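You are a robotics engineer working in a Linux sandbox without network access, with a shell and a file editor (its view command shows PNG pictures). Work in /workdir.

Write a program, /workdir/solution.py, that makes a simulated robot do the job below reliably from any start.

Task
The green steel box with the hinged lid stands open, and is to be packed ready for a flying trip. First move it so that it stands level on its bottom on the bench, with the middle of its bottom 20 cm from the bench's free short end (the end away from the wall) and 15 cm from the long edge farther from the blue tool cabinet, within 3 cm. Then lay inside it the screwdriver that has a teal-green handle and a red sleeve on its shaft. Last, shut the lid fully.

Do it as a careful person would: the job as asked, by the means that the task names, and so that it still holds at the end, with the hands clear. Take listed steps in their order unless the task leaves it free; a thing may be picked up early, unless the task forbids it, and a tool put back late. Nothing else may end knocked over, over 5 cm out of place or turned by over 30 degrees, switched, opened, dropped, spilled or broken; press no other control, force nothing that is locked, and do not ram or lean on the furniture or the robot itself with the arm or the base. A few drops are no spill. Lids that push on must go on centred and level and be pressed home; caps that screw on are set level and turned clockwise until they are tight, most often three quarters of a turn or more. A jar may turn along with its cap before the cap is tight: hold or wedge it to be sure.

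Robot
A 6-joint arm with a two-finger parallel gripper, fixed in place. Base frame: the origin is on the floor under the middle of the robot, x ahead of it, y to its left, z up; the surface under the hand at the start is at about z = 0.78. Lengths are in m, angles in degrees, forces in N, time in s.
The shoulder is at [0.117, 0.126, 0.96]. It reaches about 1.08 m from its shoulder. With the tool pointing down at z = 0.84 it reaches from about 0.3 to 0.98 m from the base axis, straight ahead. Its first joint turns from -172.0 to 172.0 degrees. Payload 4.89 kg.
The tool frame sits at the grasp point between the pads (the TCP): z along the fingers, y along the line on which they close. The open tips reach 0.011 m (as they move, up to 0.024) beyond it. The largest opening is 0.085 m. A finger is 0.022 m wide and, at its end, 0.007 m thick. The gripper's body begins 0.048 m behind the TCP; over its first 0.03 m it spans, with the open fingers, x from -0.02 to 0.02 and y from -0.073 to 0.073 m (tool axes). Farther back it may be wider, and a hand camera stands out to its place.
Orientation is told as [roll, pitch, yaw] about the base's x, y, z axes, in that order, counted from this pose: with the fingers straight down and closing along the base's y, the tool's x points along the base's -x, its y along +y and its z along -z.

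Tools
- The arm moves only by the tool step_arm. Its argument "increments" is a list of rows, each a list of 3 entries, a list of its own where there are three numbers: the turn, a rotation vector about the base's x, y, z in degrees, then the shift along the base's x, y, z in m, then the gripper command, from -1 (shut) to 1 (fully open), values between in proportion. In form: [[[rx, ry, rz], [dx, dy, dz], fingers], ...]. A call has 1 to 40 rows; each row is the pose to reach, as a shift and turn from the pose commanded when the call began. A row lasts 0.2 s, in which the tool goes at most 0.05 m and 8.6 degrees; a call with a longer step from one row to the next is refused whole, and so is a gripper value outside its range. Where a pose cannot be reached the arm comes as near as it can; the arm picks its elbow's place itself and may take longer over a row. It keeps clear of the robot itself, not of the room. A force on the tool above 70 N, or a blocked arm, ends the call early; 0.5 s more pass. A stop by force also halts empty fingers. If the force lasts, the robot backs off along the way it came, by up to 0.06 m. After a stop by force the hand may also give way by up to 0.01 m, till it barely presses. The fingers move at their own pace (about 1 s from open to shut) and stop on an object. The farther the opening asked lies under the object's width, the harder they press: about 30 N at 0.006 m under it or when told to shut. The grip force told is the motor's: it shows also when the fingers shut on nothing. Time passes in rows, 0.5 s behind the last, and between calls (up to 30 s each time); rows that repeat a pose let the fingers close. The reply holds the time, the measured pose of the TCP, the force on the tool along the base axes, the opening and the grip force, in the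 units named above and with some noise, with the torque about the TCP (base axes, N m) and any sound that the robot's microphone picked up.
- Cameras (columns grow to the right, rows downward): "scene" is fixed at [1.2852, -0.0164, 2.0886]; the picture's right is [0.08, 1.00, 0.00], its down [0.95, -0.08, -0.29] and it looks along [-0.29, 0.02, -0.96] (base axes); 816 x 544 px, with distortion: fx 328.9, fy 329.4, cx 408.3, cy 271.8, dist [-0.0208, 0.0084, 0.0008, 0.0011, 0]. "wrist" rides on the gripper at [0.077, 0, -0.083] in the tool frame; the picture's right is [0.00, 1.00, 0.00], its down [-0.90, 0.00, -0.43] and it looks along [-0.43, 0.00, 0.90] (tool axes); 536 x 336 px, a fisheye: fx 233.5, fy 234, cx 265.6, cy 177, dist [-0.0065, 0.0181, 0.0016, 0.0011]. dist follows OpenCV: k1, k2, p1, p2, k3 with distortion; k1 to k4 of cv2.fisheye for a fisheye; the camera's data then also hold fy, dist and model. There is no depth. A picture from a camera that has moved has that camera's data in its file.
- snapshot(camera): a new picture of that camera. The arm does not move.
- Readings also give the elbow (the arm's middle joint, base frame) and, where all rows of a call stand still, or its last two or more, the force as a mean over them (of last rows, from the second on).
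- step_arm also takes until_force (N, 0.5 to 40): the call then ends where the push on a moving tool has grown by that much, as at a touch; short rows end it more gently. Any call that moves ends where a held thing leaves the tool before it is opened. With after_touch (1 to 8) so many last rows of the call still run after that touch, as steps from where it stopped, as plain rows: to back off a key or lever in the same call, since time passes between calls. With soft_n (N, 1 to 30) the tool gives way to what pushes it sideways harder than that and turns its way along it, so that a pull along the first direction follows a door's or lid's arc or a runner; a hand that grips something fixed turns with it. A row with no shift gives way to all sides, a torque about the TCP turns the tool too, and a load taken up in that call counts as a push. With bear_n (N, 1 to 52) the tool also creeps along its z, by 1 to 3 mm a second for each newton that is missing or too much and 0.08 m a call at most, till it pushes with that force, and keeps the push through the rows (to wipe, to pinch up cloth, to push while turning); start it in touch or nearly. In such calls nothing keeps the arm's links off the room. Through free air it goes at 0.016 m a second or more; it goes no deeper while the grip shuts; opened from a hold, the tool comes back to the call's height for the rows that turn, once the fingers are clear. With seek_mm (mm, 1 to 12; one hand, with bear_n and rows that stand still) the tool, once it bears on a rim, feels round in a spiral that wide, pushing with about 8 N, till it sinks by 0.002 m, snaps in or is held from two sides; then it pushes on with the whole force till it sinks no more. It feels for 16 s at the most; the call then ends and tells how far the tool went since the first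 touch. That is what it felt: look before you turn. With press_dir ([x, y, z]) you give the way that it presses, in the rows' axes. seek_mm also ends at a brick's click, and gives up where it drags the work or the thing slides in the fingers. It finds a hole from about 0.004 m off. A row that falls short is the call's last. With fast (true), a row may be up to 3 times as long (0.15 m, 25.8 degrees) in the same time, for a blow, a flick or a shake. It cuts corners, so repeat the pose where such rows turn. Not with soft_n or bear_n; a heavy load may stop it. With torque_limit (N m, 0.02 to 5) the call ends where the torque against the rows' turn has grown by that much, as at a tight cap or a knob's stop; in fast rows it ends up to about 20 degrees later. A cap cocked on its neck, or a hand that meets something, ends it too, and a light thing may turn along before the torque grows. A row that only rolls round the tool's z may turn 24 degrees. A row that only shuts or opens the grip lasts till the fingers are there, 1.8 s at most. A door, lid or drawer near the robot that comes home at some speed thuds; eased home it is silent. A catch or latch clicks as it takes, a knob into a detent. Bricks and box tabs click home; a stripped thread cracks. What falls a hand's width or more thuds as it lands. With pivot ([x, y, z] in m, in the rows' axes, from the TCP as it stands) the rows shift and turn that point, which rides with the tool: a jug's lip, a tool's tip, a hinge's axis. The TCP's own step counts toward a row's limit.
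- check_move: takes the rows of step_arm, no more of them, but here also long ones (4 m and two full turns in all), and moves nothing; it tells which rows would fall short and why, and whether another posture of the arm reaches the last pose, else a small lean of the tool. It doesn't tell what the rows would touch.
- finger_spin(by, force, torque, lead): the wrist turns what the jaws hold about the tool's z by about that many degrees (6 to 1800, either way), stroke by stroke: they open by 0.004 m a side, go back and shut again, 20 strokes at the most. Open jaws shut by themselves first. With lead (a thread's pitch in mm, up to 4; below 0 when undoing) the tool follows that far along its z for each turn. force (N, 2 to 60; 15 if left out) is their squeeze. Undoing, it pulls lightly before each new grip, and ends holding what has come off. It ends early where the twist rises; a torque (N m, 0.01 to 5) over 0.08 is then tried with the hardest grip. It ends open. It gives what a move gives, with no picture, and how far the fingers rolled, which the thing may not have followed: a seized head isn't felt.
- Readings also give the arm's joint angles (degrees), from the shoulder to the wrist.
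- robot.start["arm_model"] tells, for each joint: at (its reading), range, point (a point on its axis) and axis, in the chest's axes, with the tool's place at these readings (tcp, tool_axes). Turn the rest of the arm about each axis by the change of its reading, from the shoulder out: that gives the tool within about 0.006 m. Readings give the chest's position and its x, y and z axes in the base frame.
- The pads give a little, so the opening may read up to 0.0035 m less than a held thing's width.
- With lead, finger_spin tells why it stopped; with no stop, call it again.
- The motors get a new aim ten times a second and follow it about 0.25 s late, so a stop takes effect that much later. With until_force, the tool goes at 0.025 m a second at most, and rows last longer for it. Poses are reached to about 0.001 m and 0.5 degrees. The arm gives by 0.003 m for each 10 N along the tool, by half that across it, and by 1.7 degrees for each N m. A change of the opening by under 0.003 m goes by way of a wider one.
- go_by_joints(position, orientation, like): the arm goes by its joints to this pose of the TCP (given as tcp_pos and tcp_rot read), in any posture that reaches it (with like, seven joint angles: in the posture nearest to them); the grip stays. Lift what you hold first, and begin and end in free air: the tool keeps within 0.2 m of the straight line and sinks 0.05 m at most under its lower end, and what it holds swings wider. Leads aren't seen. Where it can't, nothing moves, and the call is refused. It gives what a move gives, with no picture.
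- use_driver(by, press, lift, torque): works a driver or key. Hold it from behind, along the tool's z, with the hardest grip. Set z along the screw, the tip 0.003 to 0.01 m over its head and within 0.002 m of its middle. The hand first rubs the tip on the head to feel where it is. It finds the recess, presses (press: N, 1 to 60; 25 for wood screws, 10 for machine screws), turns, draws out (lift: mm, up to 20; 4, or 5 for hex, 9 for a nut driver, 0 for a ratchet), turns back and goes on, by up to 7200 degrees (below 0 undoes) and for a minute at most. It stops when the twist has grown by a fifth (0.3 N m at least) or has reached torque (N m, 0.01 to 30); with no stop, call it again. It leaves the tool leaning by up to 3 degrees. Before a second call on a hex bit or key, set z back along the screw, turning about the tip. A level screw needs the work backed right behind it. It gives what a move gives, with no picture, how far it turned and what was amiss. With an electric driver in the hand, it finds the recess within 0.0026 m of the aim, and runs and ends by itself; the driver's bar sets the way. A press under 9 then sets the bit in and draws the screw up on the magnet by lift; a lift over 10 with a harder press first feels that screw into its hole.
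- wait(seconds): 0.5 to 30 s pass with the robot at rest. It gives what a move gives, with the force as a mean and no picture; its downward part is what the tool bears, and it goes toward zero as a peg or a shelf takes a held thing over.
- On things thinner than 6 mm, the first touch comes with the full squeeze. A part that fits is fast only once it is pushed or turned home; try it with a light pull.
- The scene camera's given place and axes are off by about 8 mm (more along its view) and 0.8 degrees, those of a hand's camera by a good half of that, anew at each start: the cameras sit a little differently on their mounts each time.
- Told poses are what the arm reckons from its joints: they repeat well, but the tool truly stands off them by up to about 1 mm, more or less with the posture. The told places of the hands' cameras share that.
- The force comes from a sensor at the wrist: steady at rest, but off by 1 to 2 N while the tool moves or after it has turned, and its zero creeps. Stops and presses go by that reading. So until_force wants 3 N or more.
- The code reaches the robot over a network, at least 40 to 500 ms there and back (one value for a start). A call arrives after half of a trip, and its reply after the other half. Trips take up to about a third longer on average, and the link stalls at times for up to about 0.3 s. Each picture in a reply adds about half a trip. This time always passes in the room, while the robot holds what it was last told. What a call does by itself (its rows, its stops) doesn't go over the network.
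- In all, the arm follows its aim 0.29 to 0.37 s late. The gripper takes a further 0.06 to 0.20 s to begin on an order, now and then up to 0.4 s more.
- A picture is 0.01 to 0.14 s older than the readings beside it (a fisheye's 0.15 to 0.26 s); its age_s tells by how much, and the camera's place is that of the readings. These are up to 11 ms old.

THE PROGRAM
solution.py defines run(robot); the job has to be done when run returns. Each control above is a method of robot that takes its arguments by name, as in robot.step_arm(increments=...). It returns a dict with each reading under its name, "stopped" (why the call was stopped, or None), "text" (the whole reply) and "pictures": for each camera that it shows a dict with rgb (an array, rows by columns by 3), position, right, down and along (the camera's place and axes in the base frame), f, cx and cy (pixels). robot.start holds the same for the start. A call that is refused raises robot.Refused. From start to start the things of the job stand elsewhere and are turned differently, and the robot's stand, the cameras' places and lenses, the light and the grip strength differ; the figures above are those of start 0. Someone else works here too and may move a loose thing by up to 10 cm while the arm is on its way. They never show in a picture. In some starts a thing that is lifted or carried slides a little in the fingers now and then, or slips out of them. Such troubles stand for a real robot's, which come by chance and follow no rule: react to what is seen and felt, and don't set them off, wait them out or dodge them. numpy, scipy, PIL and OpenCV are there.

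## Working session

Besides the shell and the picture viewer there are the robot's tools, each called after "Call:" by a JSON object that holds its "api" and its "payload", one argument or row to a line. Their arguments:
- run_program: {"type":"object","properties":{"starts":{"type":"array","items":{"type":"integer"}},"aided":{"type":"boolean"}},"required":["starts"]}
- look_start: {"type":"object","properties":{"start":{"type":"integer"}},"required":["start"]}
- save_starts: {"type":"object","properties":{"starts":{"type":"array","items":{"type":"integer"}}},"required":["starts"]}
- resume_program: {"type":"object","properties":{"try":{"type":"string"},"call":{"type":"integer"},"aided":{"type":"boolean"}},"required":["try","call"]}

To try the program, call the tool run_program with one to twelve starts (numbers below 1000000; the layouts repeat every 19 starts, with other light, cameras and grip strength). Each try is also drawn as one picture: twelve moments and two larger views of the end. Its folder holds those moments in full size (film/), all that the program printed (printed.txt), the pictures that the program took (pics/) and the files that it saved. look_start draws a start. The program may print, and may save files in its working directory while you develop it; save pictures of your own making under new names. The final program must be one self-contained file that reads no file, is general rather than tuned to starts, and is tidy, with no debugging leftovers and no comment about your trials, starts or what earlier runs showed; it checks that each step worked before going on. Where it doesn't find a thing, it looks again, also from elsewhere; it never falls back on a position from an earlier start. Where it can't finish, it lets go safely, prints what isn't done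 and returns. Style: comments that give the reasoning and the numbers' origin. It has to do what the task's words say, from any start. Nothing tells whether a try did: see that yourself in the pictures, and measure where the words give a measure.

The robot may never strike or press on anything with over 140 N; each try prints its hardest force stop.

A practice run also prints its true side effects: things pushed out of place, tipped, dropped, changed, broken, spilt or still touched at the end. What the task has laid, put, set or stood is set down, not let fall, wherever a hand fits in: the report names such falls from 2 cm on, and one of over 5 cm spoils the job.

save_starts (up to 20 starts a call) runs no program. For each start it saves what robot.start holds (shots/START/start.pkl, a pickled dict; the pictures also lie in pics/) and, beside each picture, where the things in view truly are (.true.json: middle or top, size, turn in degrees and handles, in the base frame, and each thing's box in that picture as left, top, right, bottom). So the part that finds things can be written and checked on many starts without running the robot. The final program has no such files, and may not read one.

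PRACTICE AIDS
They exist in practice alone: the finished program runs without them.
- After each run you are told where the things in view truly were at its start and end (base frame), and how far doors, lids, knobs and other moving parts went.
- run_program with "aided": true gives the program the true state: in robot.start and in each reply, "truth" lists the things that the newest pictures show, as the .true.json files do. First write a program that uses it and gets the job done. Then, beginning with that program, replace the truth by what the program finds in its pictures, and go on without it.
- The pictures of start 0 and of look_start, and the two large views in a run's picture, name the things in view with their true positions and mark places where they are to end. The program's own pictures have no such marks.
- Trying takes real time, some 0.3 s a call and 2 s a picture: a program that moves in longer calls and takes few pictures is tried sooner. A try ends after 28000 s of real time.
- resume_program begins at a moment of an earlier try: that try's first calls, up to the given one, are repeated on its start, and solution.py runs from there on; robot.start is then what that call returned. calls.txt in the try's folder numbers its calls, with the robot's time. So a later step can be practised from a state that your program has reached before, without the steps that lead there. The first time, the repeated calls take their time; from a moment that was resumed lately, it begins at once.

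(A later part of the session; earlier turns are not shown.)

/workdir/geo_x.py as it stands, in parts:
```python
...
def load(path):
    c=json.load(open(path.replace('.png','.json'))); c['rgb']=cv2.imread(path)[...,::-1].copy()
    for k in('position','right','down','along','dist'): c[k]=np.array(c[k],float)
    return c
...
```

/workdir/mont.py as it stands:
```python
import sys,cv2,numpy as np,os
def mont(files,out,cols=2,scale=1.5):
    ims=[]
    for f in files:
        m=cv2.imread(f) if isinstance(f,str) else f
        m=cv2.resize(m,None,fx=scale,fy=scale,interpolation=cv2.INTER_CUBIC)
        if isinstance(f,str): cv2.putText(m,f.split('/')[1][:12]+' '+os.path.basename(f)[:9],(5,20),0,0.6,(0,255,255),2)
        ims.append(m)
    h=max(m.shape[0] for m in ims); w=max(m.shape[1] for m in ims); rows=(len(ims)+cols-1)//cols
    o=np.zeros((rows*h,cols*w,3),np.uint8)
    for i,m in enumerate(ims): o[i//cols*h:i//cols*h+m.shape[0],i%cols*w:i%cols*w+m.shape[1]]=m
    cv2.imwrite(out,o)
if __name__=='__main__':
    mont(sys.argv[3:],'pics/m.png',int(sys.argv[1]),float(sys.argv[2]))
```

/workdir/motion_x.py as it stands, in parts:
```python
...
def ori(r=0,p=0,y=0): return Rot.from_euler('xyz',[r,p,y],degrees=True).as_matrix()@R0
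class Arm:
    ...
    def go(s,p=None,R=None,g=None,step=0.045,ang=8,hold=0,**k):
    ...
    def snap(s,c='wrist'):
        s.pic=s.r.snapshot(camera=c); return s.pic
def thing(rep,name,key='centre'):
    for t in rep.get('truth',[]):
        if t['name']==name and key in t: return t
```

```bash
cd /workdir; cut -c1-210 runs/007_start7/printed.txt | sed "s/'moves.*'now'/now/; s/'size.*'yaw'/yaw/; s/'torque[^]]*\]//" | grep -v '^chest\|^elbow\|^joint'; ls runs/007_start7/pics/*wrist.png | tr '\n' ' '
```

```text
{'time_s': 3.6, 'tcp_pos': [0.6201, 0.4006, 1.0991], 'tcp_rot': [-0.1, 0.0, -0.1], 'force': [-0.4, -0.1, -0.1], , 'opening': 0.0853, 'gripper_force': 0.0, 'stopped': None} []
    {'name': 'teal screwdriver', 'centre': [0.602, 0.462, 0.791], yaw: 77.0, 'tilt': 0, 'foot_top_z': [0.78, 0.802]}
{'time_s': 7.8, 'tcp_pos': [0.6135, 0.5123, 0.8604], 'tcp_rot': [0.2, 0.0, 77.1], 'force': [-0.7, 0.4, 1.3], , 'opening': 0.0216, 'gripper_force': 0.1, 'stopped': None} []
    {'name': 'teal screwdriver', 'centre': [0.602, 0.462, 0.791], yaw: 77.0, 'tilt': 0, 'foot_top_z': [0.78, 0.802]}
{'time_s': 11.7, 'tcp_pos': [0.6138, 0.5124, 0.8074], 'tcp_rot': [-0.3, -0.1, 77.1], 'force': [-0.2, -0.1, -0.1], , 'opening': 0.0216, 'gripper_force': 0.0, 'stopped': None} []
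    {'name': 'teal screwdriver', 'centre': [0.602, 0.462, 0.791], yaw: 77.0, 'tilt': 0, 'foot_top_z': [0.78, 0.802]}
{'time_s': 13.9, 'tcp_pos': [0.6138, 0.5125, 0.8077], 'tcp_rot': [-0.3, -0.1, 77.0], 'force': [-0.5, -0.2, 0.4], , 'opening': 0.0036, 'gripper_force': 20.7, 'stopped': None} []
    {'name': 'teal screwdriver', 'centre': [0.602, 0.462, 0.791], yaw: 77.0, 'tilt': 0, 'foot_top_z': [0.78, 0.802]}
{'time_s': 17.4, 'tcp_pos': [0.6136, 0.5126, 0.8568], 'tcp_rot': [-0.3, -0.2, 77.1], 'force': [-0.1, 0.1, -0.8], , 'opening': 0.0036, 'gripper_force': 21.1, 'stopped': None} []
    {'name': 'teal screwdriver', 'centre': [0.603, 0.462, 0.84], yaw: 77.0, 'tilt': 0, 'foot_top_z': [0.829, 0.851]}
{'time_s': 20.1, 'tcp_pos': [0.6136, 0.5126, 1.0571], 'tcp_rot': [-0.1, 0.1, 77.1], 'force': [0.3, 0.3, -0.8], , 'opening': 0.0036, 'gripper_force': 20.7, 'stopped': None} []
    {'name': 'steel battery box', 'centre': [0.728, -0.026, 0.817], yaw: 0.0, 'tilt': 0, 'foot_top_z': [0.78, 0.855]}
{'time_s': 25.2, 'tcp_pos': [0.7784, -0.0259, 1.0602], 'tcp_rot': [-0.1, -0.3, 0.0], 'force': [0.7, 0.4, -1.0], , 'opening': 0.0036, 'gripper_force': 21.0, 'stopped': None} []
    {'name': 'steel battery box', 'centre': [0.728, -0.026, 0.817], yaw: 0.0, 'tilt': 0, 'foot_top_z': [0.78, 0.855]}
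    {'name': 'teal screwdriver', 'centre': [0.727, -0.025, 1.041], yaw: 0.0, 'tilt': 2, 'foot_top_z': [1.027, 1.055]}
{'time_s': 29.1, 'tcp_pos': [0.7782, -0.0258, 0.9], 'tcp_rot': [-0.1, 0.1, 0.0], 'force': [0.3, 0.2, -1.4], , 'opening': 0.0036, 'gripper_force': 20.8, 'stopped': None} []
    {'name': 'steel battery box', 'centre': [0.728, -0.026, 0.817], yaw: 0.0, 'tilt': 0, 'foot_top_z': [0.78, 0.855]}
{'time_s': 34.8, 'tcp_pos': [0.7784, -0.0258, 0.8083], 'tcp_rot': [-0.1, 0.1, 0.0], 'force': [-0.1, -0.5, 0.8], , 'opening': 0.0036, 'gripper_force': 20.7, 'stopped': "stopped in row 
    {'name': 'teal screwdriver', 'centre': [0.727, -0.026, 0.794], yaw: 0.0, 'tilt': 2, 'foot_top_z': [0.78, 0.807]}
{'time_s': 36.9, 'tcp_pos': [0.7784, -0.0258, 0.8084], 'tcp_rot': [-0.1, 0.1, 0.0], 'force': [0.4, -0.4, 0.4], , 'opening': 0.0208, 'gripper_force': 0.0, 'stopped': None} []
    {'name': 'teal screwdriver', 'centre': [0.727, -0.026, 0.795], yaw: 0.0, 'tilt': 0, 'foot_top_z': [0.784, 0.806]}
{'time_s': 39.8, 'tcp_pos': [0.7777, -0.026, 1.0583], 'tcp_rot': [-0.1, 0.1, 0.0], 'force': [0.3, 0.1, -0.4], , 'opening': 0.0208, 'gripper_force': 0.0, 'stopped': None} []
    {'name': 'teal screwdriver', 'centre': [0.727, -0.026, 0.795], yaw: 0.0, 'tilt': 0, 'foot_top_z': [0.784, 0.806]}
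    {'name': 'battery box lid', 'centre': [0.728, 0.067, 0.927], 'handles': [[0.728, 0.104, 0.961]], now: 105.0, 'shut_open': [0.0, 
{'time_s': 42.8, 'tcp_pos': [0.728, 0.0967, 1.0493], 'tcp_rot': [0.3, 0.0, 0.0], 'force': [-0.1, -0.6, -0.1], , 'opening': 0.0508, 'gripper_force': 0.0, 'stopped': None} []
    {'name': 'battery box lid', 'centre': [0.728, 0.067, 0.927], 'handles': [[0.728, 0.104, 0.961]], now: 105.0, 'shut_open': [0.0, 
{'time_s': 46.9, 'tcp_pos': [0.7283, 0.0813, 0.9912], 'tcp_rot': [-0.1, 0.2, 0.0], 'force': [0.2, 0.8, -0.2], , 'opening': 0.0508, 'gripper_force': 0.1, 'stopped': None} []
    {'name': 'battery box lid', 'centre': [0.728, 0.067, 0.927], 'handles': [[0.728, 0.104, 0.961]], now: 105.0, 'shut_open': [0.0, 
{'time_s': 51.1, 'tcp_pos': [0.7281, 0.033, 0.9953], 'tcp_rot': [-0.1, 0.2, 0.0], 'force': [0.2, 0.9, -0.1], , 'opening': 0.0508, 'gripper_force': 0.3, 'stopped': None} []
    {'name': 'battery box lid', 'centre': [0.728, 0.053, 0.93], 'handles': [[0.728, 0.083, 0.97]], now: 93.7, 'shut_open': [0.0, 105
['mean force: [0.22, 0.95, -0.23]']
{'time_s': 55.0, 'tcp_pos': [0.7284, -0.0035, 0.9873], 'tcp_rot': [-0.1, 0.2, 0.0], 'force': [0.0, 0.7, -0.4], , 'opening': 0.0508, 'gripper_force': 0.0, 'stopped': None} []
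    {'name': 'battery box lid', 'centre': [0.728, 0.03, 0.928], 'handles': [[0.728, 0.046, 0.976]], now: 76.1, 'shut_open': [0.0, 10
['mean force: [0.13, 0.61, -0.39]']
{'time_s': 58.2, 'tcp_pos': [0.7274, -0.0253, 0.9776], 'tcp_rot': [-0.1, 0.1, 0.0], 'force': [0.2, -0.1, 0.0], , 'opening': 0.0508, 'gripper_force': 0.1, 'stopped': None} []
    {'name': 'battery box lid', 'centre': [0.728, 0.014, 0.923], 'handles': [[0.728, 0.018, 0.973]], now: 62.7, 'shut_open': [0.0, 1
['mean force: [0.23, -0.03, -0.17]']
{'time_s': 61.1, 'tcp_pos': [0.7278, -0.0349, 0.9707], 'tcp_rot': [-0.1, 0.1, -0.1], 'force': [1.2, -0.1, 0.3], , 'opening': 0.0508, 'gripper_force': 0.0, 'stopped': None} []
    {'name': 'battery box lid', 'centre': [0.728, 0.008, 0.92], 'handles': [[0.728, 0.009, 0.971]], now: 57.8, 'shut_open': [0.0, 10
['mean force: [0.82, -0.22, 0.22]']
{'time_s': 64.0, 'tcp_pos': [0.728, -0.0439, 0.9659], 'tcp_rot': [1.4, 0.1, 0.0], 'force': [-3.1, 1.9, 6.5], , 'opening': 0.0521, 'gripper_force': 2.6, 'stopped': None} []
    {'name': 'battery box lid', 'centre': [0.728, 0.004, 0.917], 'handles': [[0.728, 0.0, 0.967]], now: 53.5, 'shut_open': [0.0, 105
['mean force: [-2.66, 2.34, 6.55]']
{'time_s': 66.8, 'tcp_pos': [0.7278, -0.0529, 0.9597], 'tcp_rot': [3.8, 0.0, -0.2], 'force': [-2.3, 4.6, 16.8], , 'opening': 0.0531, 'gripper_force': 5.4, 'stopped': None} []
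    {'name': 'battery box lid', 'centre': [0.728, -0.001, 0.914], 'handles': [[0.728, -0.009, 0.964]], now: 49.0, 'shut_open': [0.0,
['mean force: [-1.95, 5.0, 16.8]']
{'time_s': 71.5, 'tcp_pos': [0.7283, -0.1049, 1.0522], 'tcp_rot': [-0.1, 0.1, 0.0], 'force': [0.2, 0.2, -0.5], , 'opening': 0.0508, 'gripper_force': 0.0, 'stopped': None} []
time_s: 71.5
tcp_pos: [0.7283, -0.1049, 1.0522]
tcp_rot: [-0.1, 0.1, 0.0]
force: [0.2, 0.2, -0.5]
mean force: [0.48, 0.27, -0.2]
torque: [-0.02, 0.06, 0.0]
opening: 0.0508
gripper_force: 0.0
heard: thud
    {'name': 'battery box lid', 'centre': [0.728, -0.046, 0.859], 'handles': [[0.728, -0.089, 0.886]], now: -0.0, 'shut_open': [0.
runs/007_start7/pics/000_wrist.png runs/007_start7/pics/002_wrist.png runs/007_start7/pics/005_wrist.png runs/007_start7/pics/007_wrist.png runs/007_start7/pics/010_wrist.png runs/007_start7/pics/012_wrist.png runs/007_start7/pics/017_wrist.png runs/007_start7/pics/019_wrist.png runs/007_start7/pics/021_wrist.png runs/007_start7/pics/024_wrist.png runs/007_start7/pics/026_wrist.png runs/007_start7/pics/028_wrist.png runs/007_start7/pics/030_wrist.png runs/007_start7/pics/032_wrist.png runs/007_start7/pics/035_wrist.png runs/007_start7/pics/037_wrist.png runs/007_start7/pics/040_wrist.png runs/007_start7/pics/042_wrist.png runs/007_start7/pics/045_wrist.png runs/007_start7/pics/047_wrist.png runs/007_start7/pics/050_wrist.png runs/007_start7/pics/052_wrist.png 
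```

```bash
cd /workdir; cat motion_x.py > solution.py; cat >> solution.py <<'E'
import pickle
def run(robot):
    a=Arm(robot); a.say=lambda:None
    log=[]; K={}
    def T(tag):
        a.snap(); log.append(dict(tag=tag,pic=a.pic['pictures']['wrist'],truth=a.pic['truth'],read={k:v for k,v in a.last.items() if k not in('pictures','truth')}))
        s=''
        for n,k in(('steel battery box','box'),('teal screwdriver','sd'),('battery box lid','lid')):
            t=thing(a.pic,n)
            if t: K[k]=t; s+=f" {k} {t['centre']} {t.get('yaw',t.get('now'))} {t.get('tilt','')}" if k!='lid' else f" lid {t['now']}"
        l=a.last
        print(tag,l['time_s'],l['tcp_pos'],l['opening'],'F',l['force'],s,(l['stopped'] or '')[:60],[x for x in l['text'].split('\n') if 'heard' in x])
    try: job(robot,a,T,K)
    finally: pickle.dump(log,open('log.pkl','wb'))
def ax(y): return np.array([math.cos(math.radians(y)),math.sin(math.radians(y)),0])
def job(robot,a,T,K):
    e=thing(robot.start,'bare bench edge','top')['top']; goal=np.array([e[0]-0.62+0.2,e[1]-0.125+0.15,0])
    K['box']=thing(robot.start,'steel battery box'); K['sd']=thing(robot.start,'teal screwdriver')
    for p,y in (([0.60,0.30,1.10],-70),([0.66,0.22,1.15],0),([0.62,0.12,1.12],90)):
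        a.go(p,ori(0,0,y),hold=1); T('survey')
    B=lambda:np.array([*K['box']['centre'][:2],0])
    Z=lambda z:np.array([0,0,z])
    for it in range(4):
        b=B(); a.go([min(b[0]+0.03,0.86),b[1],1.12],ori(),g=1,hold=1); T('boxtop'); b=B(); y=K['box']['yaw']
        if np.linalg.norm(b-goal)<0.01: break
        w=b-0.1035*ax(y)
        if np.linalg.norm(w)>0.93:
            R=ori(0,-30,y); h=w+0.035*ax(y)
            a.go(h+Z(0.92),R,g=-1,hold=1); T('prehook'); 
            if np.linalg.norm(B()-b)>0.005: continue
            a.go(h+Z(0.848),R,until_force=5); T('hook')
            a.go(h+Z(0.848)-0.13*ax(y),R,step=0.01); T('hooked'); a.go(a.p+0.01*ax(y)+Z(0.08)); continue
        R=ori(0,0,90+y)
        a.go(w+Z(1.0),R,g=0.1,hold=1); T('prewall')
        a.go(w+Z(0.895),R,hold=1); T('prewall2')
        if np.linalg.norm(B()-b)>0.005: a.go(a.p+Z(0.2)); continue
        a.go(w+Z(0.84),R,until_force=5); T('wall')
        if np.linalg.norm(B()-b)>0.005: a.go(a.p+Z(0.2)); continue
        a.go(g=-1); T('pinch'); a.go(w+Z(0.86),R,step=0.005,hold=2); T('lifted')
        d=goal-0.1035*ax(0)
        a.go(d+Z(0.86),ori(0,0,90),step=0.02,hold=2); T('carried')
        a.go(d+Z(0.839),ori(0,0,90),step=0.005,hold=2); T('down'); a.go(g=0.1); a.go(a.p+Z(0.25))
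    for it in range(4):
        S=lambda:np.array([*K['sd']['centre'][:2],0])
        s=S(); y=K['sd']['yaw']; R=ori(0,0,y); g=s+0.052*ax(y)
        a.go(g+Z(1.08),R,g=1); a.go(g+Z(0.95),R,hold=1); T('sdtop')
        if np.linalg.norm(S()-s)>0.003: continue
        a.go(g+Z(0.85),R,g=-0.4,hold=1); T('presd')
        if np.linalg.norm(S()-s)>0.003: continue
        a.go(g+Z(0.807),R,until_force=5); T('atsd')
        if np.linalg.norm(S()-s)>0.003: a.go(a.p+Z(0.1)); continue
        a.go(g=-1); T('sdpinch'); a.go(a.p+Z(0.03),step=0.005,hold=1); T('sdlift')
        if a.last['opening']<0.002: continue
        a.go(a.p+Z(0.22),step=0.03,hold=1); T('sdhigh')
        if a.last['opening']<0.002: continue
        b=B(); a.go(b+0.05*ax(0)+Z(1.06),ori(),step=0.03,hold=1); T('sdoverbox')
        if a.last['opening']<0.002: continue
        b=B(); y=K['box']['yaw']; a.go(b+0.05*ax(y)+Z(0.90),ori(0,0,y),step=0.03,hold=1); T('sdoverbox2')
        if a.last['opening']<0.002: continue
        b=B(); a.go(b+0.05*ax(y)+Z(0.80),ori(0,0,y),until_force=4); T('sddown')
        a.go(g=-0.6); T('sdopen'); a.go(a.p+Z(0.12),hold=1); T('sdin'); a.go(a.p+Z(0.17),g=1,hold=1); T('sdin2')
        break
    b=B(); pv=np.array(K['lid']['pivot'])
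    def pose(th,back=0):
        t=math.radians(th); u=np.array([0,-math.cos(t),math.sin(t)]); n=np.array([0,math.sin(t),math.cos(t)])
        R=ori(-(th-45),0,0); return pv+0.117*u+0.030*n-(0.016+back)*R[:,2],R
    p,R=pose(105,0.10); a.go([p[0],p[1],1.12],R,g=-0.4); a.go(p,R,hold=1); T('prehandle'); pv=np.array(K['lid']['pivot'])
    a.go(*pose(105,0.03),hold=1); T('prehandle2')
    a.go(*pose(105),until_force=4); T('handle'); a.go(g=-1); T('handlepinch')
    for t0,t1 in((105,70),(70,35),(35,3)):
        rows=[]
        for th in np.linspace(t0,t1,11)[1:]:
            p,R=pose(th); rows.append([list(Rot.from_matrix(R@a.R.T).as_rotvec(degrees=True)),list(p-a.p),-1])
        a.last=robot.step_arm(increments=rows); T('arc')
    a.go(*pose(-1),until_force=4); T('home'); a.go(g=-0.5); T('letgo'); a.go(*pose(0,0.06)); a.go(B()+Z(1.1),ori(),g=1,hold=1); T('end')
    a.go(B()+[-0.12,-0.15,1.0],ori(0,0,60),hold=1); T('endside')
E
```

```text
(no output)
```

Call:
{"api": "run_program", "payload": {
  "starts": [3,1],
  "aided": true
}}

```text
start 3: the program ran to its end; ended at 144 s after 106 calls; force stops 1, the hardest at 70 N; side effects: none; picture: runs/008_start3/film.png
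truly, at the start (base frame, m): steel battery box middle [1.073, -0.061, 0.817], turned 0.0 degrees; bare bench edge top [1.03, -0.075, 0.78], turned 180.0 degrees; teal screwdriver middle [0.552, 0.462, 0.791], turned 77.0 degrees; steel battery box top [1.073, -0.061, 0.783], turned 0.0 degrees; battery box lid middle [1.073, 0.032, 0.927], turned to 105.0 degrees (shut 0.0, open 105.0)
truly, at the end (base frame, m): steel battery box middle [0.61, -0.046, 0.817], turned 1.0 degrees; bare bench edge top [1.03, -0.075, 0.78], turned 180.0 degrees; battery box lid middle [0.61, -0.049, 0.859], turned to -0.0 degrees (shut 0.0, open 105.0)
truly, parts that move: battery box lid turns from 0 (shut) to 105 (open) degrees: 105 at the start, -0 to 105 on the way, -0 at the end; roll stick turns from 0 (shut) to 22 (open) degrees: -0 at the start, -0 to -0 on the way, -0 at the end; transmitter model wheel turns from 0 (shut) to 360 (open) degrees: -0 at the start, -0 to -0 on the way, -0 at the end; pitch stick turns from 0 (shut) to 24 (open) degrees: -0.1 at the start, -0.1 to -0.1 on the way, -0.1 at the end; transmitter select key slides from 0 (shut) to 1 (open) mm: -0 at the start, -0 to -0 on the way, -0 at the end; beeper switch turns from -16 (shut) to 16 (open) degrees: -16 at the start, -16 to -16 on the way, -16 at the end
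8, 0.817] 0.0 0 sd [0.608, -0.048, 1.041] 0.0 3 lid 105.0  []
sdoverbox2 104.1 [0.661, -0.0473, 0.9001] 0.0035 F [-0.3, 1.5, 1.6]  box [0.611, -0.048, 0.817] 0.0 0 sd [0.608, -0.046, 0.878] 0.0 6 lid 105.0  []
sddown 108.4 [0.6601, -0.0477, 0.8231] 0.0035 F [0.5, 0.0, -1.1]  box [0.611, -0.048, 0.817] 0.0 0 sd [0.607, -0.047, 0.803] 0.0 4 lid 105.0 stopped in row 3: the force on the tool changed by as much a []
sdopen 110.0 [0.6612, -0.0483, 0.8233] 0.0167 F [0.5, 0.1, -0.4]  box [0.611, -0.048, 0.817] 0.0 0 sd [0.608, -0.047, 0.795] 0.0 0 lid 105.0  []
sdin 111.8 [0.6607, -0.0482, 0.9436] 0.0167 F [0.3, -0.3, -0.2]  box [0.611, -0.048, 0.817] 0.0 0 sd [0.608, -0.047, 0.795] 0.0 0 lid 105.0  []
sdin2 113.8 [0.6605, -0.0478, 1.1137] 0.0853 F [0.4, -0.4, -0.3]  box [0.611, -0.048, 0.817] 0.0 0 sd [0.608, -0.047, 0.795] 0.0 0 lid 105.0  []
prehandle 119.0 [0.6117, 0.1827, 1.0187] 0.0251 F [0.3, -0.3, 3.9]  box [0.611, -0.048, 0.817] 0.0 0 sd [0.608, -0.047, 0.795] 0.0 0 lid 105.0  []
prehandle2 121.4 [0.6113, 0.1226, 0.9849] 0.0251 F [0.1, -0.7, 3.8]  box [0.611, -0.048, 0.817] 0.0 0 sd [0.608, -0.047, 0.795] 0.0 0 lid 105.0  []
handle 123.7 [0.6106, 0.0966, 0.9693] 0.0251 F [-0.3, 0.2, -0.2]  box [0.611, -0.048, 0.817] 0.0 0 sd [0.608, -0.047, 0.795] 0.0 0 lid 105.0  []
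handlepinch 125.5 [0.6106, 0.0967, 0.9698] 0.0081 F [-0.2, -0.3, 2.3]  box [0.611, -0.048, 0.817] 0.0 0 sd [0.608, -0.047, 0.795] 0.0 0 lid 105.0  []
arc 128.5 [0.6114, 0.0178, 0.9916] 0.0081 F [0.8, 0.0, 3.0]  box [0.612, -0.049, 0.817] 0.0 0 sd [0.609, -0.048, 0.795] 0.0 0 lid 70.6  []
arc 131.5 [0.6117, -0.0592, 0.9622] 0.0081 F [2.9, -0.3, -4.0]  box [0.612, -0.046, 0.817] 1.0 0 sd [0.609, -0.045, 0.795] 2.0 0 lid 33.6  []
arc 134.5 [0.6101, -0.1026, 0.9032] 0.0081 F [-0.3, 1.9, -8.7]  box [0.61, -0.046, 0.817] 1.0 0 sd [0.607, -0.045, 0.795] 1.0 0 lid 2.6  []
home 136.1 [0.6103, -0.1046, 0.8974] 0.0081 F [0.4, 0.3, 0.3]  box [0.61, -0.046, 0.817] 1.0 0 sd [0.607, -0.045, 0.795] 1.0 0 lid -0.0 stopped in row 1: the force on the tool changed by as much a ['heard: thud']
letgo 137.5 [0.6103, -0.1046, 0.8974] 0.0213 F [0.2, -0.1, -0.2]  box [0.61, -0.046, 0.817] 1.0 0 sd [0.607, -0.045, 0.795] 1.0 0 lid -0.0  []
end 141.1 [0.6101, -0.0457, 1.1006] 0.0853 F [0.2, -0.6, 2.7]  box [0.61, -0.046, 0.817] 1.0 0 sd [0.607, -0.045, 0.795] 1.0 0 lid -0.0  []
endside 144.0 [0.4898, -0.1961, 0.9997] 0.0853 F [0.3, -1.6, 1.4]  box [0.61, -0.046, 0.817] 1.0 0 sd [0.607, -0.045, 0.795] 1.0 0 lid -0.0  []

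start 1: the program ran to its end; ended at 102 s after 75 calls; force stops 0; side effects: teal screwdriver was let fall 2 cm into its place; picture: runs/008_start1/film.png
truly, at the start (base frame, m): steel battery box middle [0.759, -0.05, 0.817], turned 0.0 degrees; bare bench edge top [0.98, -0.075, 0.78], turned 180.0 degrees; teal screwdriver middle [0.502, 0.462, 0.791], turned 77.0 degrees; steel battery box top [0.759, -0.05, 0.783], turned 0.0 degrees; battery box lid middle [0.759, 0.043, 0.927], turned to 105.0 degrees (shut 0.0, open 105.0)
truly, at the end (base frame, m): steel battery box middle [0.56, -0.051, 0.817], turned 1.0 degrees; bare bench edge top [0.98, -0.075, 0.78], turned 180.0 degrees; battery box lid middle [0.56, -0.054, 0.859], turned to -0.0 degrees (shut 0.0, open 105.0)
truly, parts that move: battery box lid turns from 0 (shut) to 105 (open) degrees: 105 at the start, -0 to 105 on the way, -0 at the end; roll stick turns from 0 (shut) to 22 (open) degrees: -0 at the start, -0 to -0 on the way, -0 at the end; transmitter model wheel turns from 0 (shut) to 360 (open) degrees: -0 at the start, -0 to -0 on the way, -0 at the end; pitch stick turns from 0 (shut) to 24 (open) degrees: -0.1 at the start, -0.1 to -0.1 on the way, -0.1 at the end; transmitter select key slides from 0 (shut) to 1 (open) mm: -0 at the start, -0 to -0 on the way, -0 at the end; transmitter back key slides from 0 (shut) to 1 (open) mm: -0 at the start, -0 to -0 on the way, -0 at the end; transmitter cal key slides from 0 (shut) to 1 (open) mm: -0 at the start, -0 to -0 on the way, -0 at the end; beeper switch turns from -16 (shut) to 16 (open) degrees: -16 at the start, -16 to -16 on the way, -16 at the end
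-0.3]  box [0.561, -0.051, 0.817] 0.0 0 sd [0.562, -0.052, 1.029] 0.0 18 lid 105.0  []
sdoverbox2 64.8 [0.6105, -0.0509, 0.9001] 0.0035 F [1.9, 1.6, -0.2]  box [0.561, -0.051, 0.817] 0.0 0 sd [0.561, -0.051, 0.867] 0.0 20 lid 105.0  []
sddown 68.0 [0.611, -0.0511, 0.8509] 0.0035 F [0.1, -0.2, -0.8]  box [0.561, -0.051, 0.817] 0.0 0 sd [0.561, -0.051, 0.819] 0.0 18 lid 105.0 stopped in row 2: the force on the tool changed by as much a []
sdopen 69.6 [0.6111, -0.0513, 0.8511] 0.0168 F [-0.5, -0.1, -0.2]  box [0.561, -0.051, 0.817] 0.0 0 sd [0.57, -0.051, 0.795] -1.0 0 lid 105.0  []
sdin 71.3 [0.61, -0.0513, 0.971] 0.0168 F [0.1, -0.2, -0.5]  box [0.561, -0.051, 0.817] 0.0 0 sd [0.57, -0.051, 0.795] -1.0 0 lid 105.0  []
sdin2 73.3 [0.6108, -0.0511, 1.1413] 0.0851 F [-0.2, -0.3, 0.0]  box [0.561, -0.051, 0.817] 0.0 0 sd [0.57, -0.051, 0.795] -1.0 0 lid 105.0  []
prehandle 77.6 [0.5602, 0.1803, 1.019] 0.0255 F [0.0, -0.1, -0.2]  box [0.561, -0.051, 0.817] 0.0 0 sd [0.57, -0.051, 0.795] -1.0 0 lid 105.0  []
prehandle2 79.2 [0.5615, 0.12, 0.9846] 0.0255 F [0.7, -0.2, -0.6]  box [0.561, -0.051, 0.817] 0.0 0 sd [0.57, -0.051, 0.795] -1.0 0 lid 105.0  []
handle 81.4 [0.5611, 0.0944, 0.9692] 0.0255 F [-0.7, -0.4, 0.4]  box [0.561, -0.051, 0.817] 0.0 0 sd [0.57, -0.051, 0.795] -1.0 0 lid 105.0  []
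handlepinch 83.2 [0.5612, 0.0943, 0.9693] 0.008 F [0.4, -1.0, 0.9]  box [0.561, -0.051, 0.817] 0.0 0 sd [0.57, -0.05, 0.795] 0.0 0 lid 105.0  []
arc 86.2 [0.5611, 0.0162, 0.9906] 0.008 F [1.7, -0.6, 2.5]  box [0.561, -0.051, 0.817] 0.0 0 sd [0.569, -0.05, 0.795] 0.0 0 lid 70.2  []
arc 89.2 [0.5604, -0.0601, 0.9629] 0.008 F [-1.2, 1.0, -0.2]  box [0.56, -0.05, 0.817] 1.0 0 sd [0.568, -0.049, 0.795] 0.0 0 lid 34.7  []
arc 92.3 [0.5618, -0.1052, 0.9043] 0.008 F [-1.0, 1.5, 0.3]  box [0.56, -0.051, 0.817] 1.0 0 sd [0.569, -0.051, 0.795] 0.0 0 lid 3.2  []
home 93.8 [0.5609, -0.1079, 0.8969] 0.008 F [1.0, 0.5, 0.9]  box [0.56, -0.051, 0.817] 1.0 0 sd [0.569, -0.051, 0.795] 0.0 0 lid -0.0 stopped in row 1: the force on the tool changed by as much a ['heard: thud']
letgo 95.4 [0.5608, -0.1079, 0.8969] 0.0213 F [0.3, -0.1, 0.2]  box [0.56, -0.051, 0.817] 1.0 0 sd [0.569, -0.051, 0.795] 0.0 0 lid -0.0  []
end 99.0 [0.5604, -0.0513, 1.1001] 0.0851 F [-0.1, -0.7, -1.0]  box [0.56, -0.051, 0.817] 1.0 0 sd [0.569, -0.051, 0.795] 0.0 0 lid -0.0  []
endside 101.8 [0.4401, -0.2006, 1.0] 0.0851 F [-0.9, -1.3, -0.8]  box [0.56, -0.051, 0.817] 1.0 0 sd [0.569, -0.051, 0.795] 0.0 0 lid -0.0  []
```

```bash
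cd /workdir; for r in 008_start3 008_start1; do sed 's/stopped in row/STOP/; s/the force on the tool changed.*\[/[/' runs/$r/printed.txt | cut -c1-190 | awk '/^sdoverbox2/{exit} {print}' | grep -v '^survey'; echo; done; ls runs/008_start3
```

```text
boxtop 13.0 [0.8602, -0.0613, 1.1198] 0.0853 F [-0.6, 0.2, 0.4]  box [1.073, -0.061, 0.817] 0.0 0 sd [0.552, 0.462, 0.791] 77.0 0 lid 105.0  []
prehook 15.5 [1.0043, -0.0611, 0.9206] 0.0 F [-0.5, -0.2, -0.3]  box [1.073, -0.061, 0.817] 0.0 0 sd [0.552, 0.462, 0.791] 77.0 0 lid 105.0  []
hook 19.4 [1.0045, -0.061, 0.8481] 0.0 F [0.5, 0.1, 0.0]  box [1.073, -0.061, 0.817] 0.0 0 sd [0.552, 0.462, 0.791] 77.0 0 lid 105.0  []
hooked 23.2 [0.8748, -0.0608, 0.8483] 0.0 F [3.4, 0.2, 3.0]  box [0.96, -0.067, 0.817] -3.0 0 sd [0.552, 0.462, 0.791] 77.0 0 lid 105.0  []
boxtop 26.6 [0.8596, -0.0666, 1.1206] 0.0853 F [0.4, -0.1, 0.7]  box [0.96, -0.066, 0.817] -3.0 0 sd [0.552, 0.462, 0.791] 77.0 0 lid 105.0  []
prewall 30.0 [0.857, -0.0612, 0.9998] 0.0473 F [0.4, -1.4, -1.8]  box [0.96, -0.066, 0.817] -3.0 0 sd [0.552, 0.462, 0.791] 77.0 0 lid 105.0  []
prewall2 31.8 [0.8567, -0.0601, 0.8947] 0.0473 F [0.5, -1.5, -1.7]  box [0.96, -0.066, 0.817] -3.0 0 sd [0.552, 0.462, 0.791] 77.0 0 lid 105.0  []
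wall 35.0 [0.8562, -0.0607, 0.8402] 0.0473 F [-0.3, -0.5, 0.4]  box [0.96, -0.066, 0.817] -3.0 0 sd [0.552, 0.462, 0.791] 77.0 0 lid 105.0  []
pinch 37.2 [0.8562, -0.0607, 0.8404] 0.0027 F [0.2, 0.0, -0.1]  box [0.96, -0.066, 0.817] -3.0 0 sd [0.552, 0.462, 0.791] 77.0 0 lid 105.0  []
lifted 39.4 [0.8559, -0.0605, 0.859] 0.0032 F [0.1, -0.4, -6.9]  box [0.959, -0.066, 0.834] -3.0 1 sd [0.552, 0.462, 0.791] 77.0 0 lid 105.0  []
carried 44.4 [0.5075, -0.0497, 0.8613] 0.0027 F [3.5, 0.1, 3.0]  box [0.612, -0.048, 0.817] 0.0 0 sd [0.552, 0.462, 0.791] 77.0 0 lid 105.0  []
down 46.5 [0.5069, -0.0504, 0.8562] 0.0027 F [0.5, 0.5, 1.5]  box [0.61, -0.048, 0.817] 0.0 0 sd [0.552, 0.462, 0.791] 77.0 0 lid 105.0 STOP 6: the force on the tool passed its limit at  []
boxtop 53.8 [0.6404, -0.0483, 1.1203] 0.0853 F [-0.5, 1.7, 2.0]  box [0.611, -0.048, 0.817] 0.0 0 sd [0.552, 0.462, 0.791] 77.0 0 lid 105.0  []
sdtop 59.1 [0.5638, 0.5116, 0.9502] 0.0853 F [-0.2, 0.1, 0.3]  box [0.611, -0.048, 0.817] 0.0 0 sd [0.552, 0.462, 0.791] 77.0 0 lid 105.0  []
presd 60.9 [0.5637, 0.5127, 0.8497] 0.0257 F [-0.1, -0.2, 0.2]  box [0.611, -0.048, 0.817] 0.0 0 sd [0.552, 0.462, 0.791] 77.0 0 lid 105.0  []
atsd 63.6 [0.5638, 0.5126, 0.8072] 0.0257 F [0.2, 0.5, 0.5]  box [0.611, -0.048, 0.817] 0.0 0 sd [0.552, 0.462, 0.791] 77.0 0 lid 105.0  []
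sdpinch 65.4 [0.5638, 0.5126, 0.8071] 0.0035 F [-0.1, 0.2, 0.5]  box [0.611, -0.048, 0.817] 0.0 0 sd [0.551, 0.463, 0.791] 77.0 0 lid 105.0  []
sdlift 68.0 [0.5634, 0.5126, 0.8371] 0.0 F [0.1, -0.2, 0.0]  box [0.611, -0.048, 0.817] 0.0 0 sd [0.553, 0.472, 0.791] 77.0 0 lid 105.0  []
sdtop 71.8 [0.5654, 0.5231, 0.9495] 0.0853 F [0.2, 0.3, 0.0]  box [0.611, -0.048, 0.817] 0.0 0 sd [0.553, 0.472, 0.791] 77.0 0 lid 105.0  []
presd 73.7 [0.5641, 0.5226, 0.85] 0.0257 F [0.1, 0.1, 0.4]  box [0.611, -0.048, 0.817] 0.0 0 sd [0.553, 0.472, 0.791] 77.0 0 lid 105.0  []
atsd 76.4 [0.5646, 0.5232, 0.807] 0.0257 F [0.2, -0.3, -0.3]  box [0.611, -0.048, 0.817] 0.0 0 sd [0.553, 0.472, 0.791] 77.0 0 lid 105.0  []
sdpinch 78.2 [0.5646, 0.5232, 0.807] 0.0035 F [0.2, 0.3, -0.4]  box [0.611, -0.048, 0.817] 0.0 0 sd [0.552, 0.472, 0.791] 77.0 0 lid 105.0  []
sdlift 80.9 [0.5648, 0.5228, 0.8376] 0.0 F [0.0, 0.1, -0.4]  box [0.611, -0.048, 0.817] 0.0 0 sd [0.558, 0.471, 0.791] 72.0 0 lid 105.0 STOP 8: the held thing left the tool; the commande []
sdtop 84.7 [0.5744, 0.5205, 0.9492] 0.0853 F [-0.2, 0.0, 0.0]  box [0.611, -0.048, 0.817] 0.0 0 sd [0.558, 0.471, 0.791] 72.0 0 lid 105.0  []
presd 86.5 [0.5743, 0.5203, 0.85] 0.0251 F [0.5, 0.0, 0.2]  box [0.611, -0.048, 0.817] 0.0 0 sd [0.558, 0.471, 0.791] 72.0 0 lid 105.0  []
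atsd 89.2 [0.574, 0.5209, 0.8071] 0.0251 F [-0.1, 0.1, -0.2]  box [0.611, -0.048, 0.817] 0.0 0 sd [0.558, 0.471, 0.791] 72.0 0 lid 105.0  []
sdpinch 91.0 [0.5739, 0.521, 0.8071] 0.0035 F [0.5, -0.4, 0.3]  box [0.611, -0.048, 0.817] 0.0 0 sd [0.557, 0.471, 0.791] 72.0 0 lid 105.0  []
sdlift 93.6 [0.5739, 0.5215, 0.837] 0.0035 F [-0.2, 0.5, -1.2]  box [0.611, -0.048, 0.817] 0.0 0 sd [0.557, 0.471, 0.821] 72.0 0 lid 105.0  []
sdhigh 96.5 [0.5741, 0.5212, 1.0565] 0.0035 F [0.1, 0.2, -1.0]  box [0.611, -0.048, 0.817] 0.0 0 sd [0.557, 0.471, 1.041] 72.0 0 lid 105.0  []
sdoverbox 101.7 [0.6612, -0.049, 1.06] 0.0035 F [-0.7, 2.2, 1.3]  box [0.611, -0.048, 0.817] 0.0 0 sd [0.608, -0.048, 1.041] 0.0 3 lid 105.0  []

boxtop 13.9 [0.7883, -0.0498, 1.1203] 0.0851 F [-0.3, 0.2, 0.0]  box [0.759, -0.05, 0.817] 0.0 0 sd [0.502, 0.462, 0.791] 77.0 0 lid 105.0  []
prewall 17.5 [0.6558, -0.0502, 0.9999] 0.0473 F [-1.2, -2.2, -0.6]  box [0.759, -0.05, 0.817] 0.0 0 sd [0.502, 0.462, 0.791] 77.0 0 lid 105.0  []
prewall2 19.3 [0.6555, -0.0503, 0.8946] 0.0473 F [-1.5, -2.1, -0.5]  box [0.759, -0.05, 0.817] 0.0 0 sd [0.502, 0.462, 0.791] 77.0 0 lid 105.0  []
wall 22.5 [0.6561, -0.0499, 0.8406] 0.0473 F [-0.4, 0.0, 0.2]  box [0.759, -0.05, 0.817] 0.0 0 sd [0.502, 0.462, 0.791] 77.0 0 lid 105.0  []
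pinch 24.5 [0.656, -0.0498, 0.8405] 0.0028 F [-1.3, 0.2, 0.2]  box [0.759, -0.05, 0.817] 0.0 0 sd [0.502, 0.462, 0.791] 77.0 0 lid 105.0  []
lifted 26.6 [0.6549, -0.0493, 0.8598] 0.0038 F [-0.2, 0.1, -8.1]  box [0.758, -0.051, 0.833] 0.0 2 sd [0.502, 0.462, 0.791] 77.0 0 lid 105.0  []
carried 30.0 [0.4568, -0.0508, 0.8596] 0.0049 F [-0.4, 0.0, -7.3]  box [0.559, -0.052, 0.826] 0.0 4 sd [0.502, 0.462, 0.791] 77.0 0 lid 105.0  []
down 32.4 [0.4571, -0.0505, 0.844] 0.0028 F [-3.7, -2.1, 7.0]  box [0.561, -0.051, 0.817] 0.0 0 sd [0.502, 0.462, 0.791] 77.0 0 lid 105.0  []
boxtop 40.5 [0.5913, -0.0511, 1.1206] 0.0851 F [1.5, 2.6, 0.4]  box [0.561, -0.051, 0.817] 0.0 0 sd [0.502, 0.462, 0.791] 77.0 0 lid 105.0  []
sdtop 45.6 [0.514, 0.512, 0.95] 0.0851 F [-0.3, 0.0, 0.0]  box [0.561, -0.051, 0.817] 0.0 0 sd [0.502, 0.462, 0.791] 77.0 0 lid 105.0  []
presd 47.4 [0.5131, 0.5128, 0.8504] 0.0255 F [0.2, 0.3, -0.1]  box [0.561, -0.051, 0.817] 0.0 0 sd [0.502, 0.462, 0.791] 77.0 0 lid 105.0  []
atsd 50.2 [0.5143, 0.5127, 0.8065] 0.0255 F [0.2, -0.1, 0.1]  box [0.561, -0.051, 0.817] 0.0 0 sd [0.502, 0.462, 0.791] 77.0 0 lid 105.0  []
sdpinch 51.8 [0.5142, 0.5127, 0.8063] 0.0035 F [0.0, -0.7, 0.2]  box [0.561, -0.051, 0.817] 0.0 0 sd [0.502, 0.462, 0.791] 77.0 0 lid 105.0  []
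sdlift 54.3 [0.514, 0.5128, 0.8364] 0.0035 F [0.3, -0.4, -1.1]  box [0.561, -0.051, 0.817] 0.0 0 sd [0.503, 0.462, 0.821] 77.0 0 lid 105.0  []
sdhigh 57.1 [0.514, 0.5126, 1.0563] 0.0035 F [-0.1, 0.0, -1.2]  box [0.561, -0.051, 0.817] 0.0 0 sd [0.502, 0.463, 1.032] 77.0 9 lid 105.0  []
sdoverbox 62.4 [0.6114, -0.0507, 1.0604] 0.0035 F [0.9, 1.8, -0.3]  box [0.561, -0.051, 0.817] 0.0 0 sd [0.562, -0.052, 1.029] 0.0 18 lid 105.0  []

calls.txt
film
film.png
log.pkl
pics
printed.txt
solution.py
```

```bash
cd /workdir; cp solution.py aided1.py; python3 -c "
import pickle,numpy as np
from mont import mont
o=[]
for r,tags in (('008_start3',('sdpinch','sdlift')),('008_start1',('sdpinch','sdoverbox2','sddown','sdin','prehandle','handle','endside'))):
    L=pickle.load(open(f'runs/{r}/log.pkl','rb'))
    print(r,[(l['tag'],l['read']['gripper_force'],l['read']['torque']) for l in L if l['read']['gripper_force']>3])
    seen=set()
    for l in L:
        if l['tag'] in tags and l['tag'] not in seen: o.append(l['pic']['rgb'][...,::-1].copy()); seen.add(l['tag'])
mont(o,'pics/m.png',3,1)
"
```

```text
008_start3 [('prehook', 27.2, [0.09, -0.09, 0.04]), ('hook', 27.7, [-0.01, 0.04, 0.0]), ('hooked', 26.0, [0.02, 0.12, -0.02]), ('pinch', 32.2, [-0.06, 0.0, 0.05]), ('lifted', 32.2, [-0.05, 0.73, -0.02]), ('carried', 31.3, [-0.25, 0.06, -0.04]), ('down', 31.9, [0.03, 0.0, -0.02]), ('sdpinch', 31.6, [-0.02, -0.06, 0.02]), ('sdlift', 22.2, [0.02, 0.01, -0.02]), ('sdpinch', 31.3, [-0.05, -0.01, 0.02]), ('sdlift', 28.9, [-0.01, 0.0, -0.02]), ('sdpinch', 32.1, [0.05, 0.05, 0.01]), ('sdlift', 31.0, [-0.02, -0.05, -0.04]), ('sdhigh', 31.7, [0.01, -0.02, -0.01]), ('sdoverbox', 31.1, [-0.23, -0.24, 0.0]), ('sdoverbox2', 31.5, [-0.14, -0.2, 0.01]), ('sddown', 31.2, [0.0, 0.03, -0.03]), ('handlepinch',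 35.6, [-0.04, -0.22, -0.15]), ('arc', 35.6, [-0.16, -0.02, -0.42]), ('arc', 36.2, [0.11, -0.06, -0.06]), ('arc', 35.5, [0.6, 0.07, -0.04]), ('home', 35.9, [0.06, 0.09, 0.02])]
008_start1 [('pinch', 19.6, [-0.21, -0.06, -0.05]), ('lifted', 21.0, [-0.18, 0.71, -0.02]), ('carried', 21.9, [-0.16, 0.68, -0.01]), ('down', 19.9, [0.1, 0.08, 0.0]), ('sdpinch', 20.1, [0.07, 0.02, -0.02]), ('sdlift', 19.3, [0.09, 0.0, -0.03]), ('sdhigh', 19.9, [0.02, -0.03, -0.02]), ('sdoverbox', 20.0, [-0.27, 0.03, 0.04]), ('sdoverbox2', 20.1, [-0.27, 0.18, 0.05]), ('sddown', 19.7, [0.03, -0.05, -0.03]), ('handlepinch', 24.0, [0.05, -0.12, -0.09]), ('arc', 23.8, [0.03, -0.24, -0.07]), ('arc', 24.2, [0.08, 0.03, -0.12]), ('arc', 23.7, [0.06, 0.03, -0.17]), ('home', 23.7, [0.03, 0.06, 0.04])]
```

View /workdir/pics/m.png

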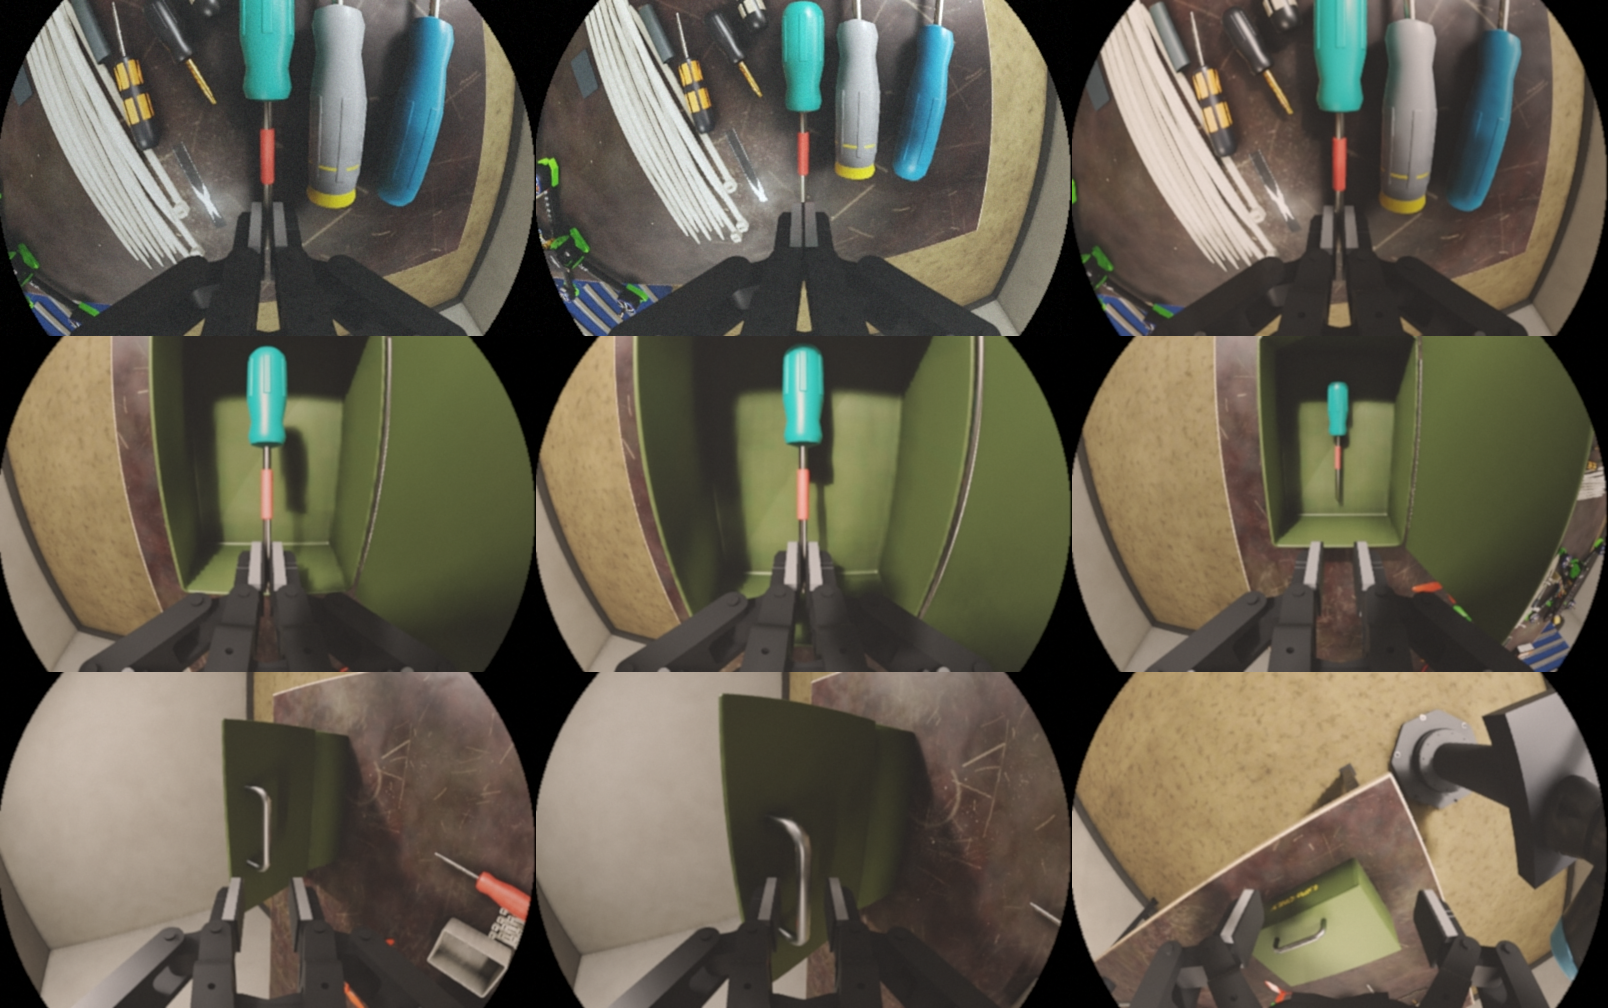

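```bash
cd /workdir; python3 - <<'E'
s=open('aided1.py').read()
s=s.replace("a.go(d+Z(0.839),ori(0,0,90),step=0.005,hold=2); T('down')","a.go(d+Z(0.835),ori(0,0,90),until_force=8); T('down')")
old=s[s.index("    for it in range(4):\n        S="):s.index("    b=B(); pv=")]
new='''    S=lambda:np.array([*K['sd']['centre'][:2],0])
    s0=S()
    for it in range(9):
        s=S(); y=K['sd']['yaw']; R=ori(0,0,y); shaft=np.linalg.norm(s-s0)<0.02; g=s+(0.054 if shaft else -0.036)*ax(y)
        if a.p[2]>1.0 or np.linalg.norm((a.p-g)[:2])>0.2: a.go(g+Z(1.08),R,g=1)
        a.go(g+Z(0.95),R,g=1,hold=1); T('sdtop')
        if np.linalg.norm(S()-s)>0.003: continue
        a.go(g+Z(0.85),R,g=-0.4 if shaft else -0.15,hold=1); T('presd')
        if np.linalg.norm(S()-s)>0.003: continue
        a.go(g+Z(0.8065),R,until_force=5); T('atsd')
        if np.linalg.norm(S()-s)>0.003: a.go(a.p+Z(0.1)); continue
        if a.p[2]>0.811: a.go(a.p+Z(0.1)); s0=s; continue
        a.go(g=-1); T('sdpinch')
        if shaft:
            a.go(a.p+0.10*ax(y-3),step=0.006); T('sdslid'); a.go(g=-0.5); a.go(a.p+Z(0.1),hold=1); T('sdslid2'); continue
        a.go(a.p+Z(0.03),step=0.005,hold=1); T('sdlift')
        if a.last['opening']<0.002: continue
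        a.go(a.p+Z(0.22),step=0.03,hold=1); T('sdhigh')
        if a.last['opening']<0.002: continue
        b=B(); a.go(b-0.036*ax(0)+Z(1.06),ori(),step=0.03,hold=1); T('sdoverbox')
        if a.last['opening']<0.002: continue
        b=B(); y=K['box']['yaw']; a.go(b-0.036*ax(y)+Z(0.90),ori(0,0,y),step=0.03,hold=1); T('sdoverbox2')
        if a.last['opening']<0.002: continue
        b=B(); a.go(b-0.036*ax(y)+Z(0.80),ori(0,0,y),until_force=4); T('sddown')
        a.go(g=-0.25); T('sdopen'); a.go(a.p+Z(0.12),hold=1); T('sdin'); a.go(a.p+Z(0.17),g=1,hold=1); T('sdin2')
        break
'''
s=s.replace(old,new)
s=s.replace("a.go(*pose(-1),until_force=4)","a.go(*pose(-1),until_force=4,step=0.0008)")
s=s.replace("l['opening'],'F'","l['opening'],l['gripper_force'],'F'")
open('solution.py','w').write(s); open('aided2.py','w').write(s)
E
```

```text
(no output)
```

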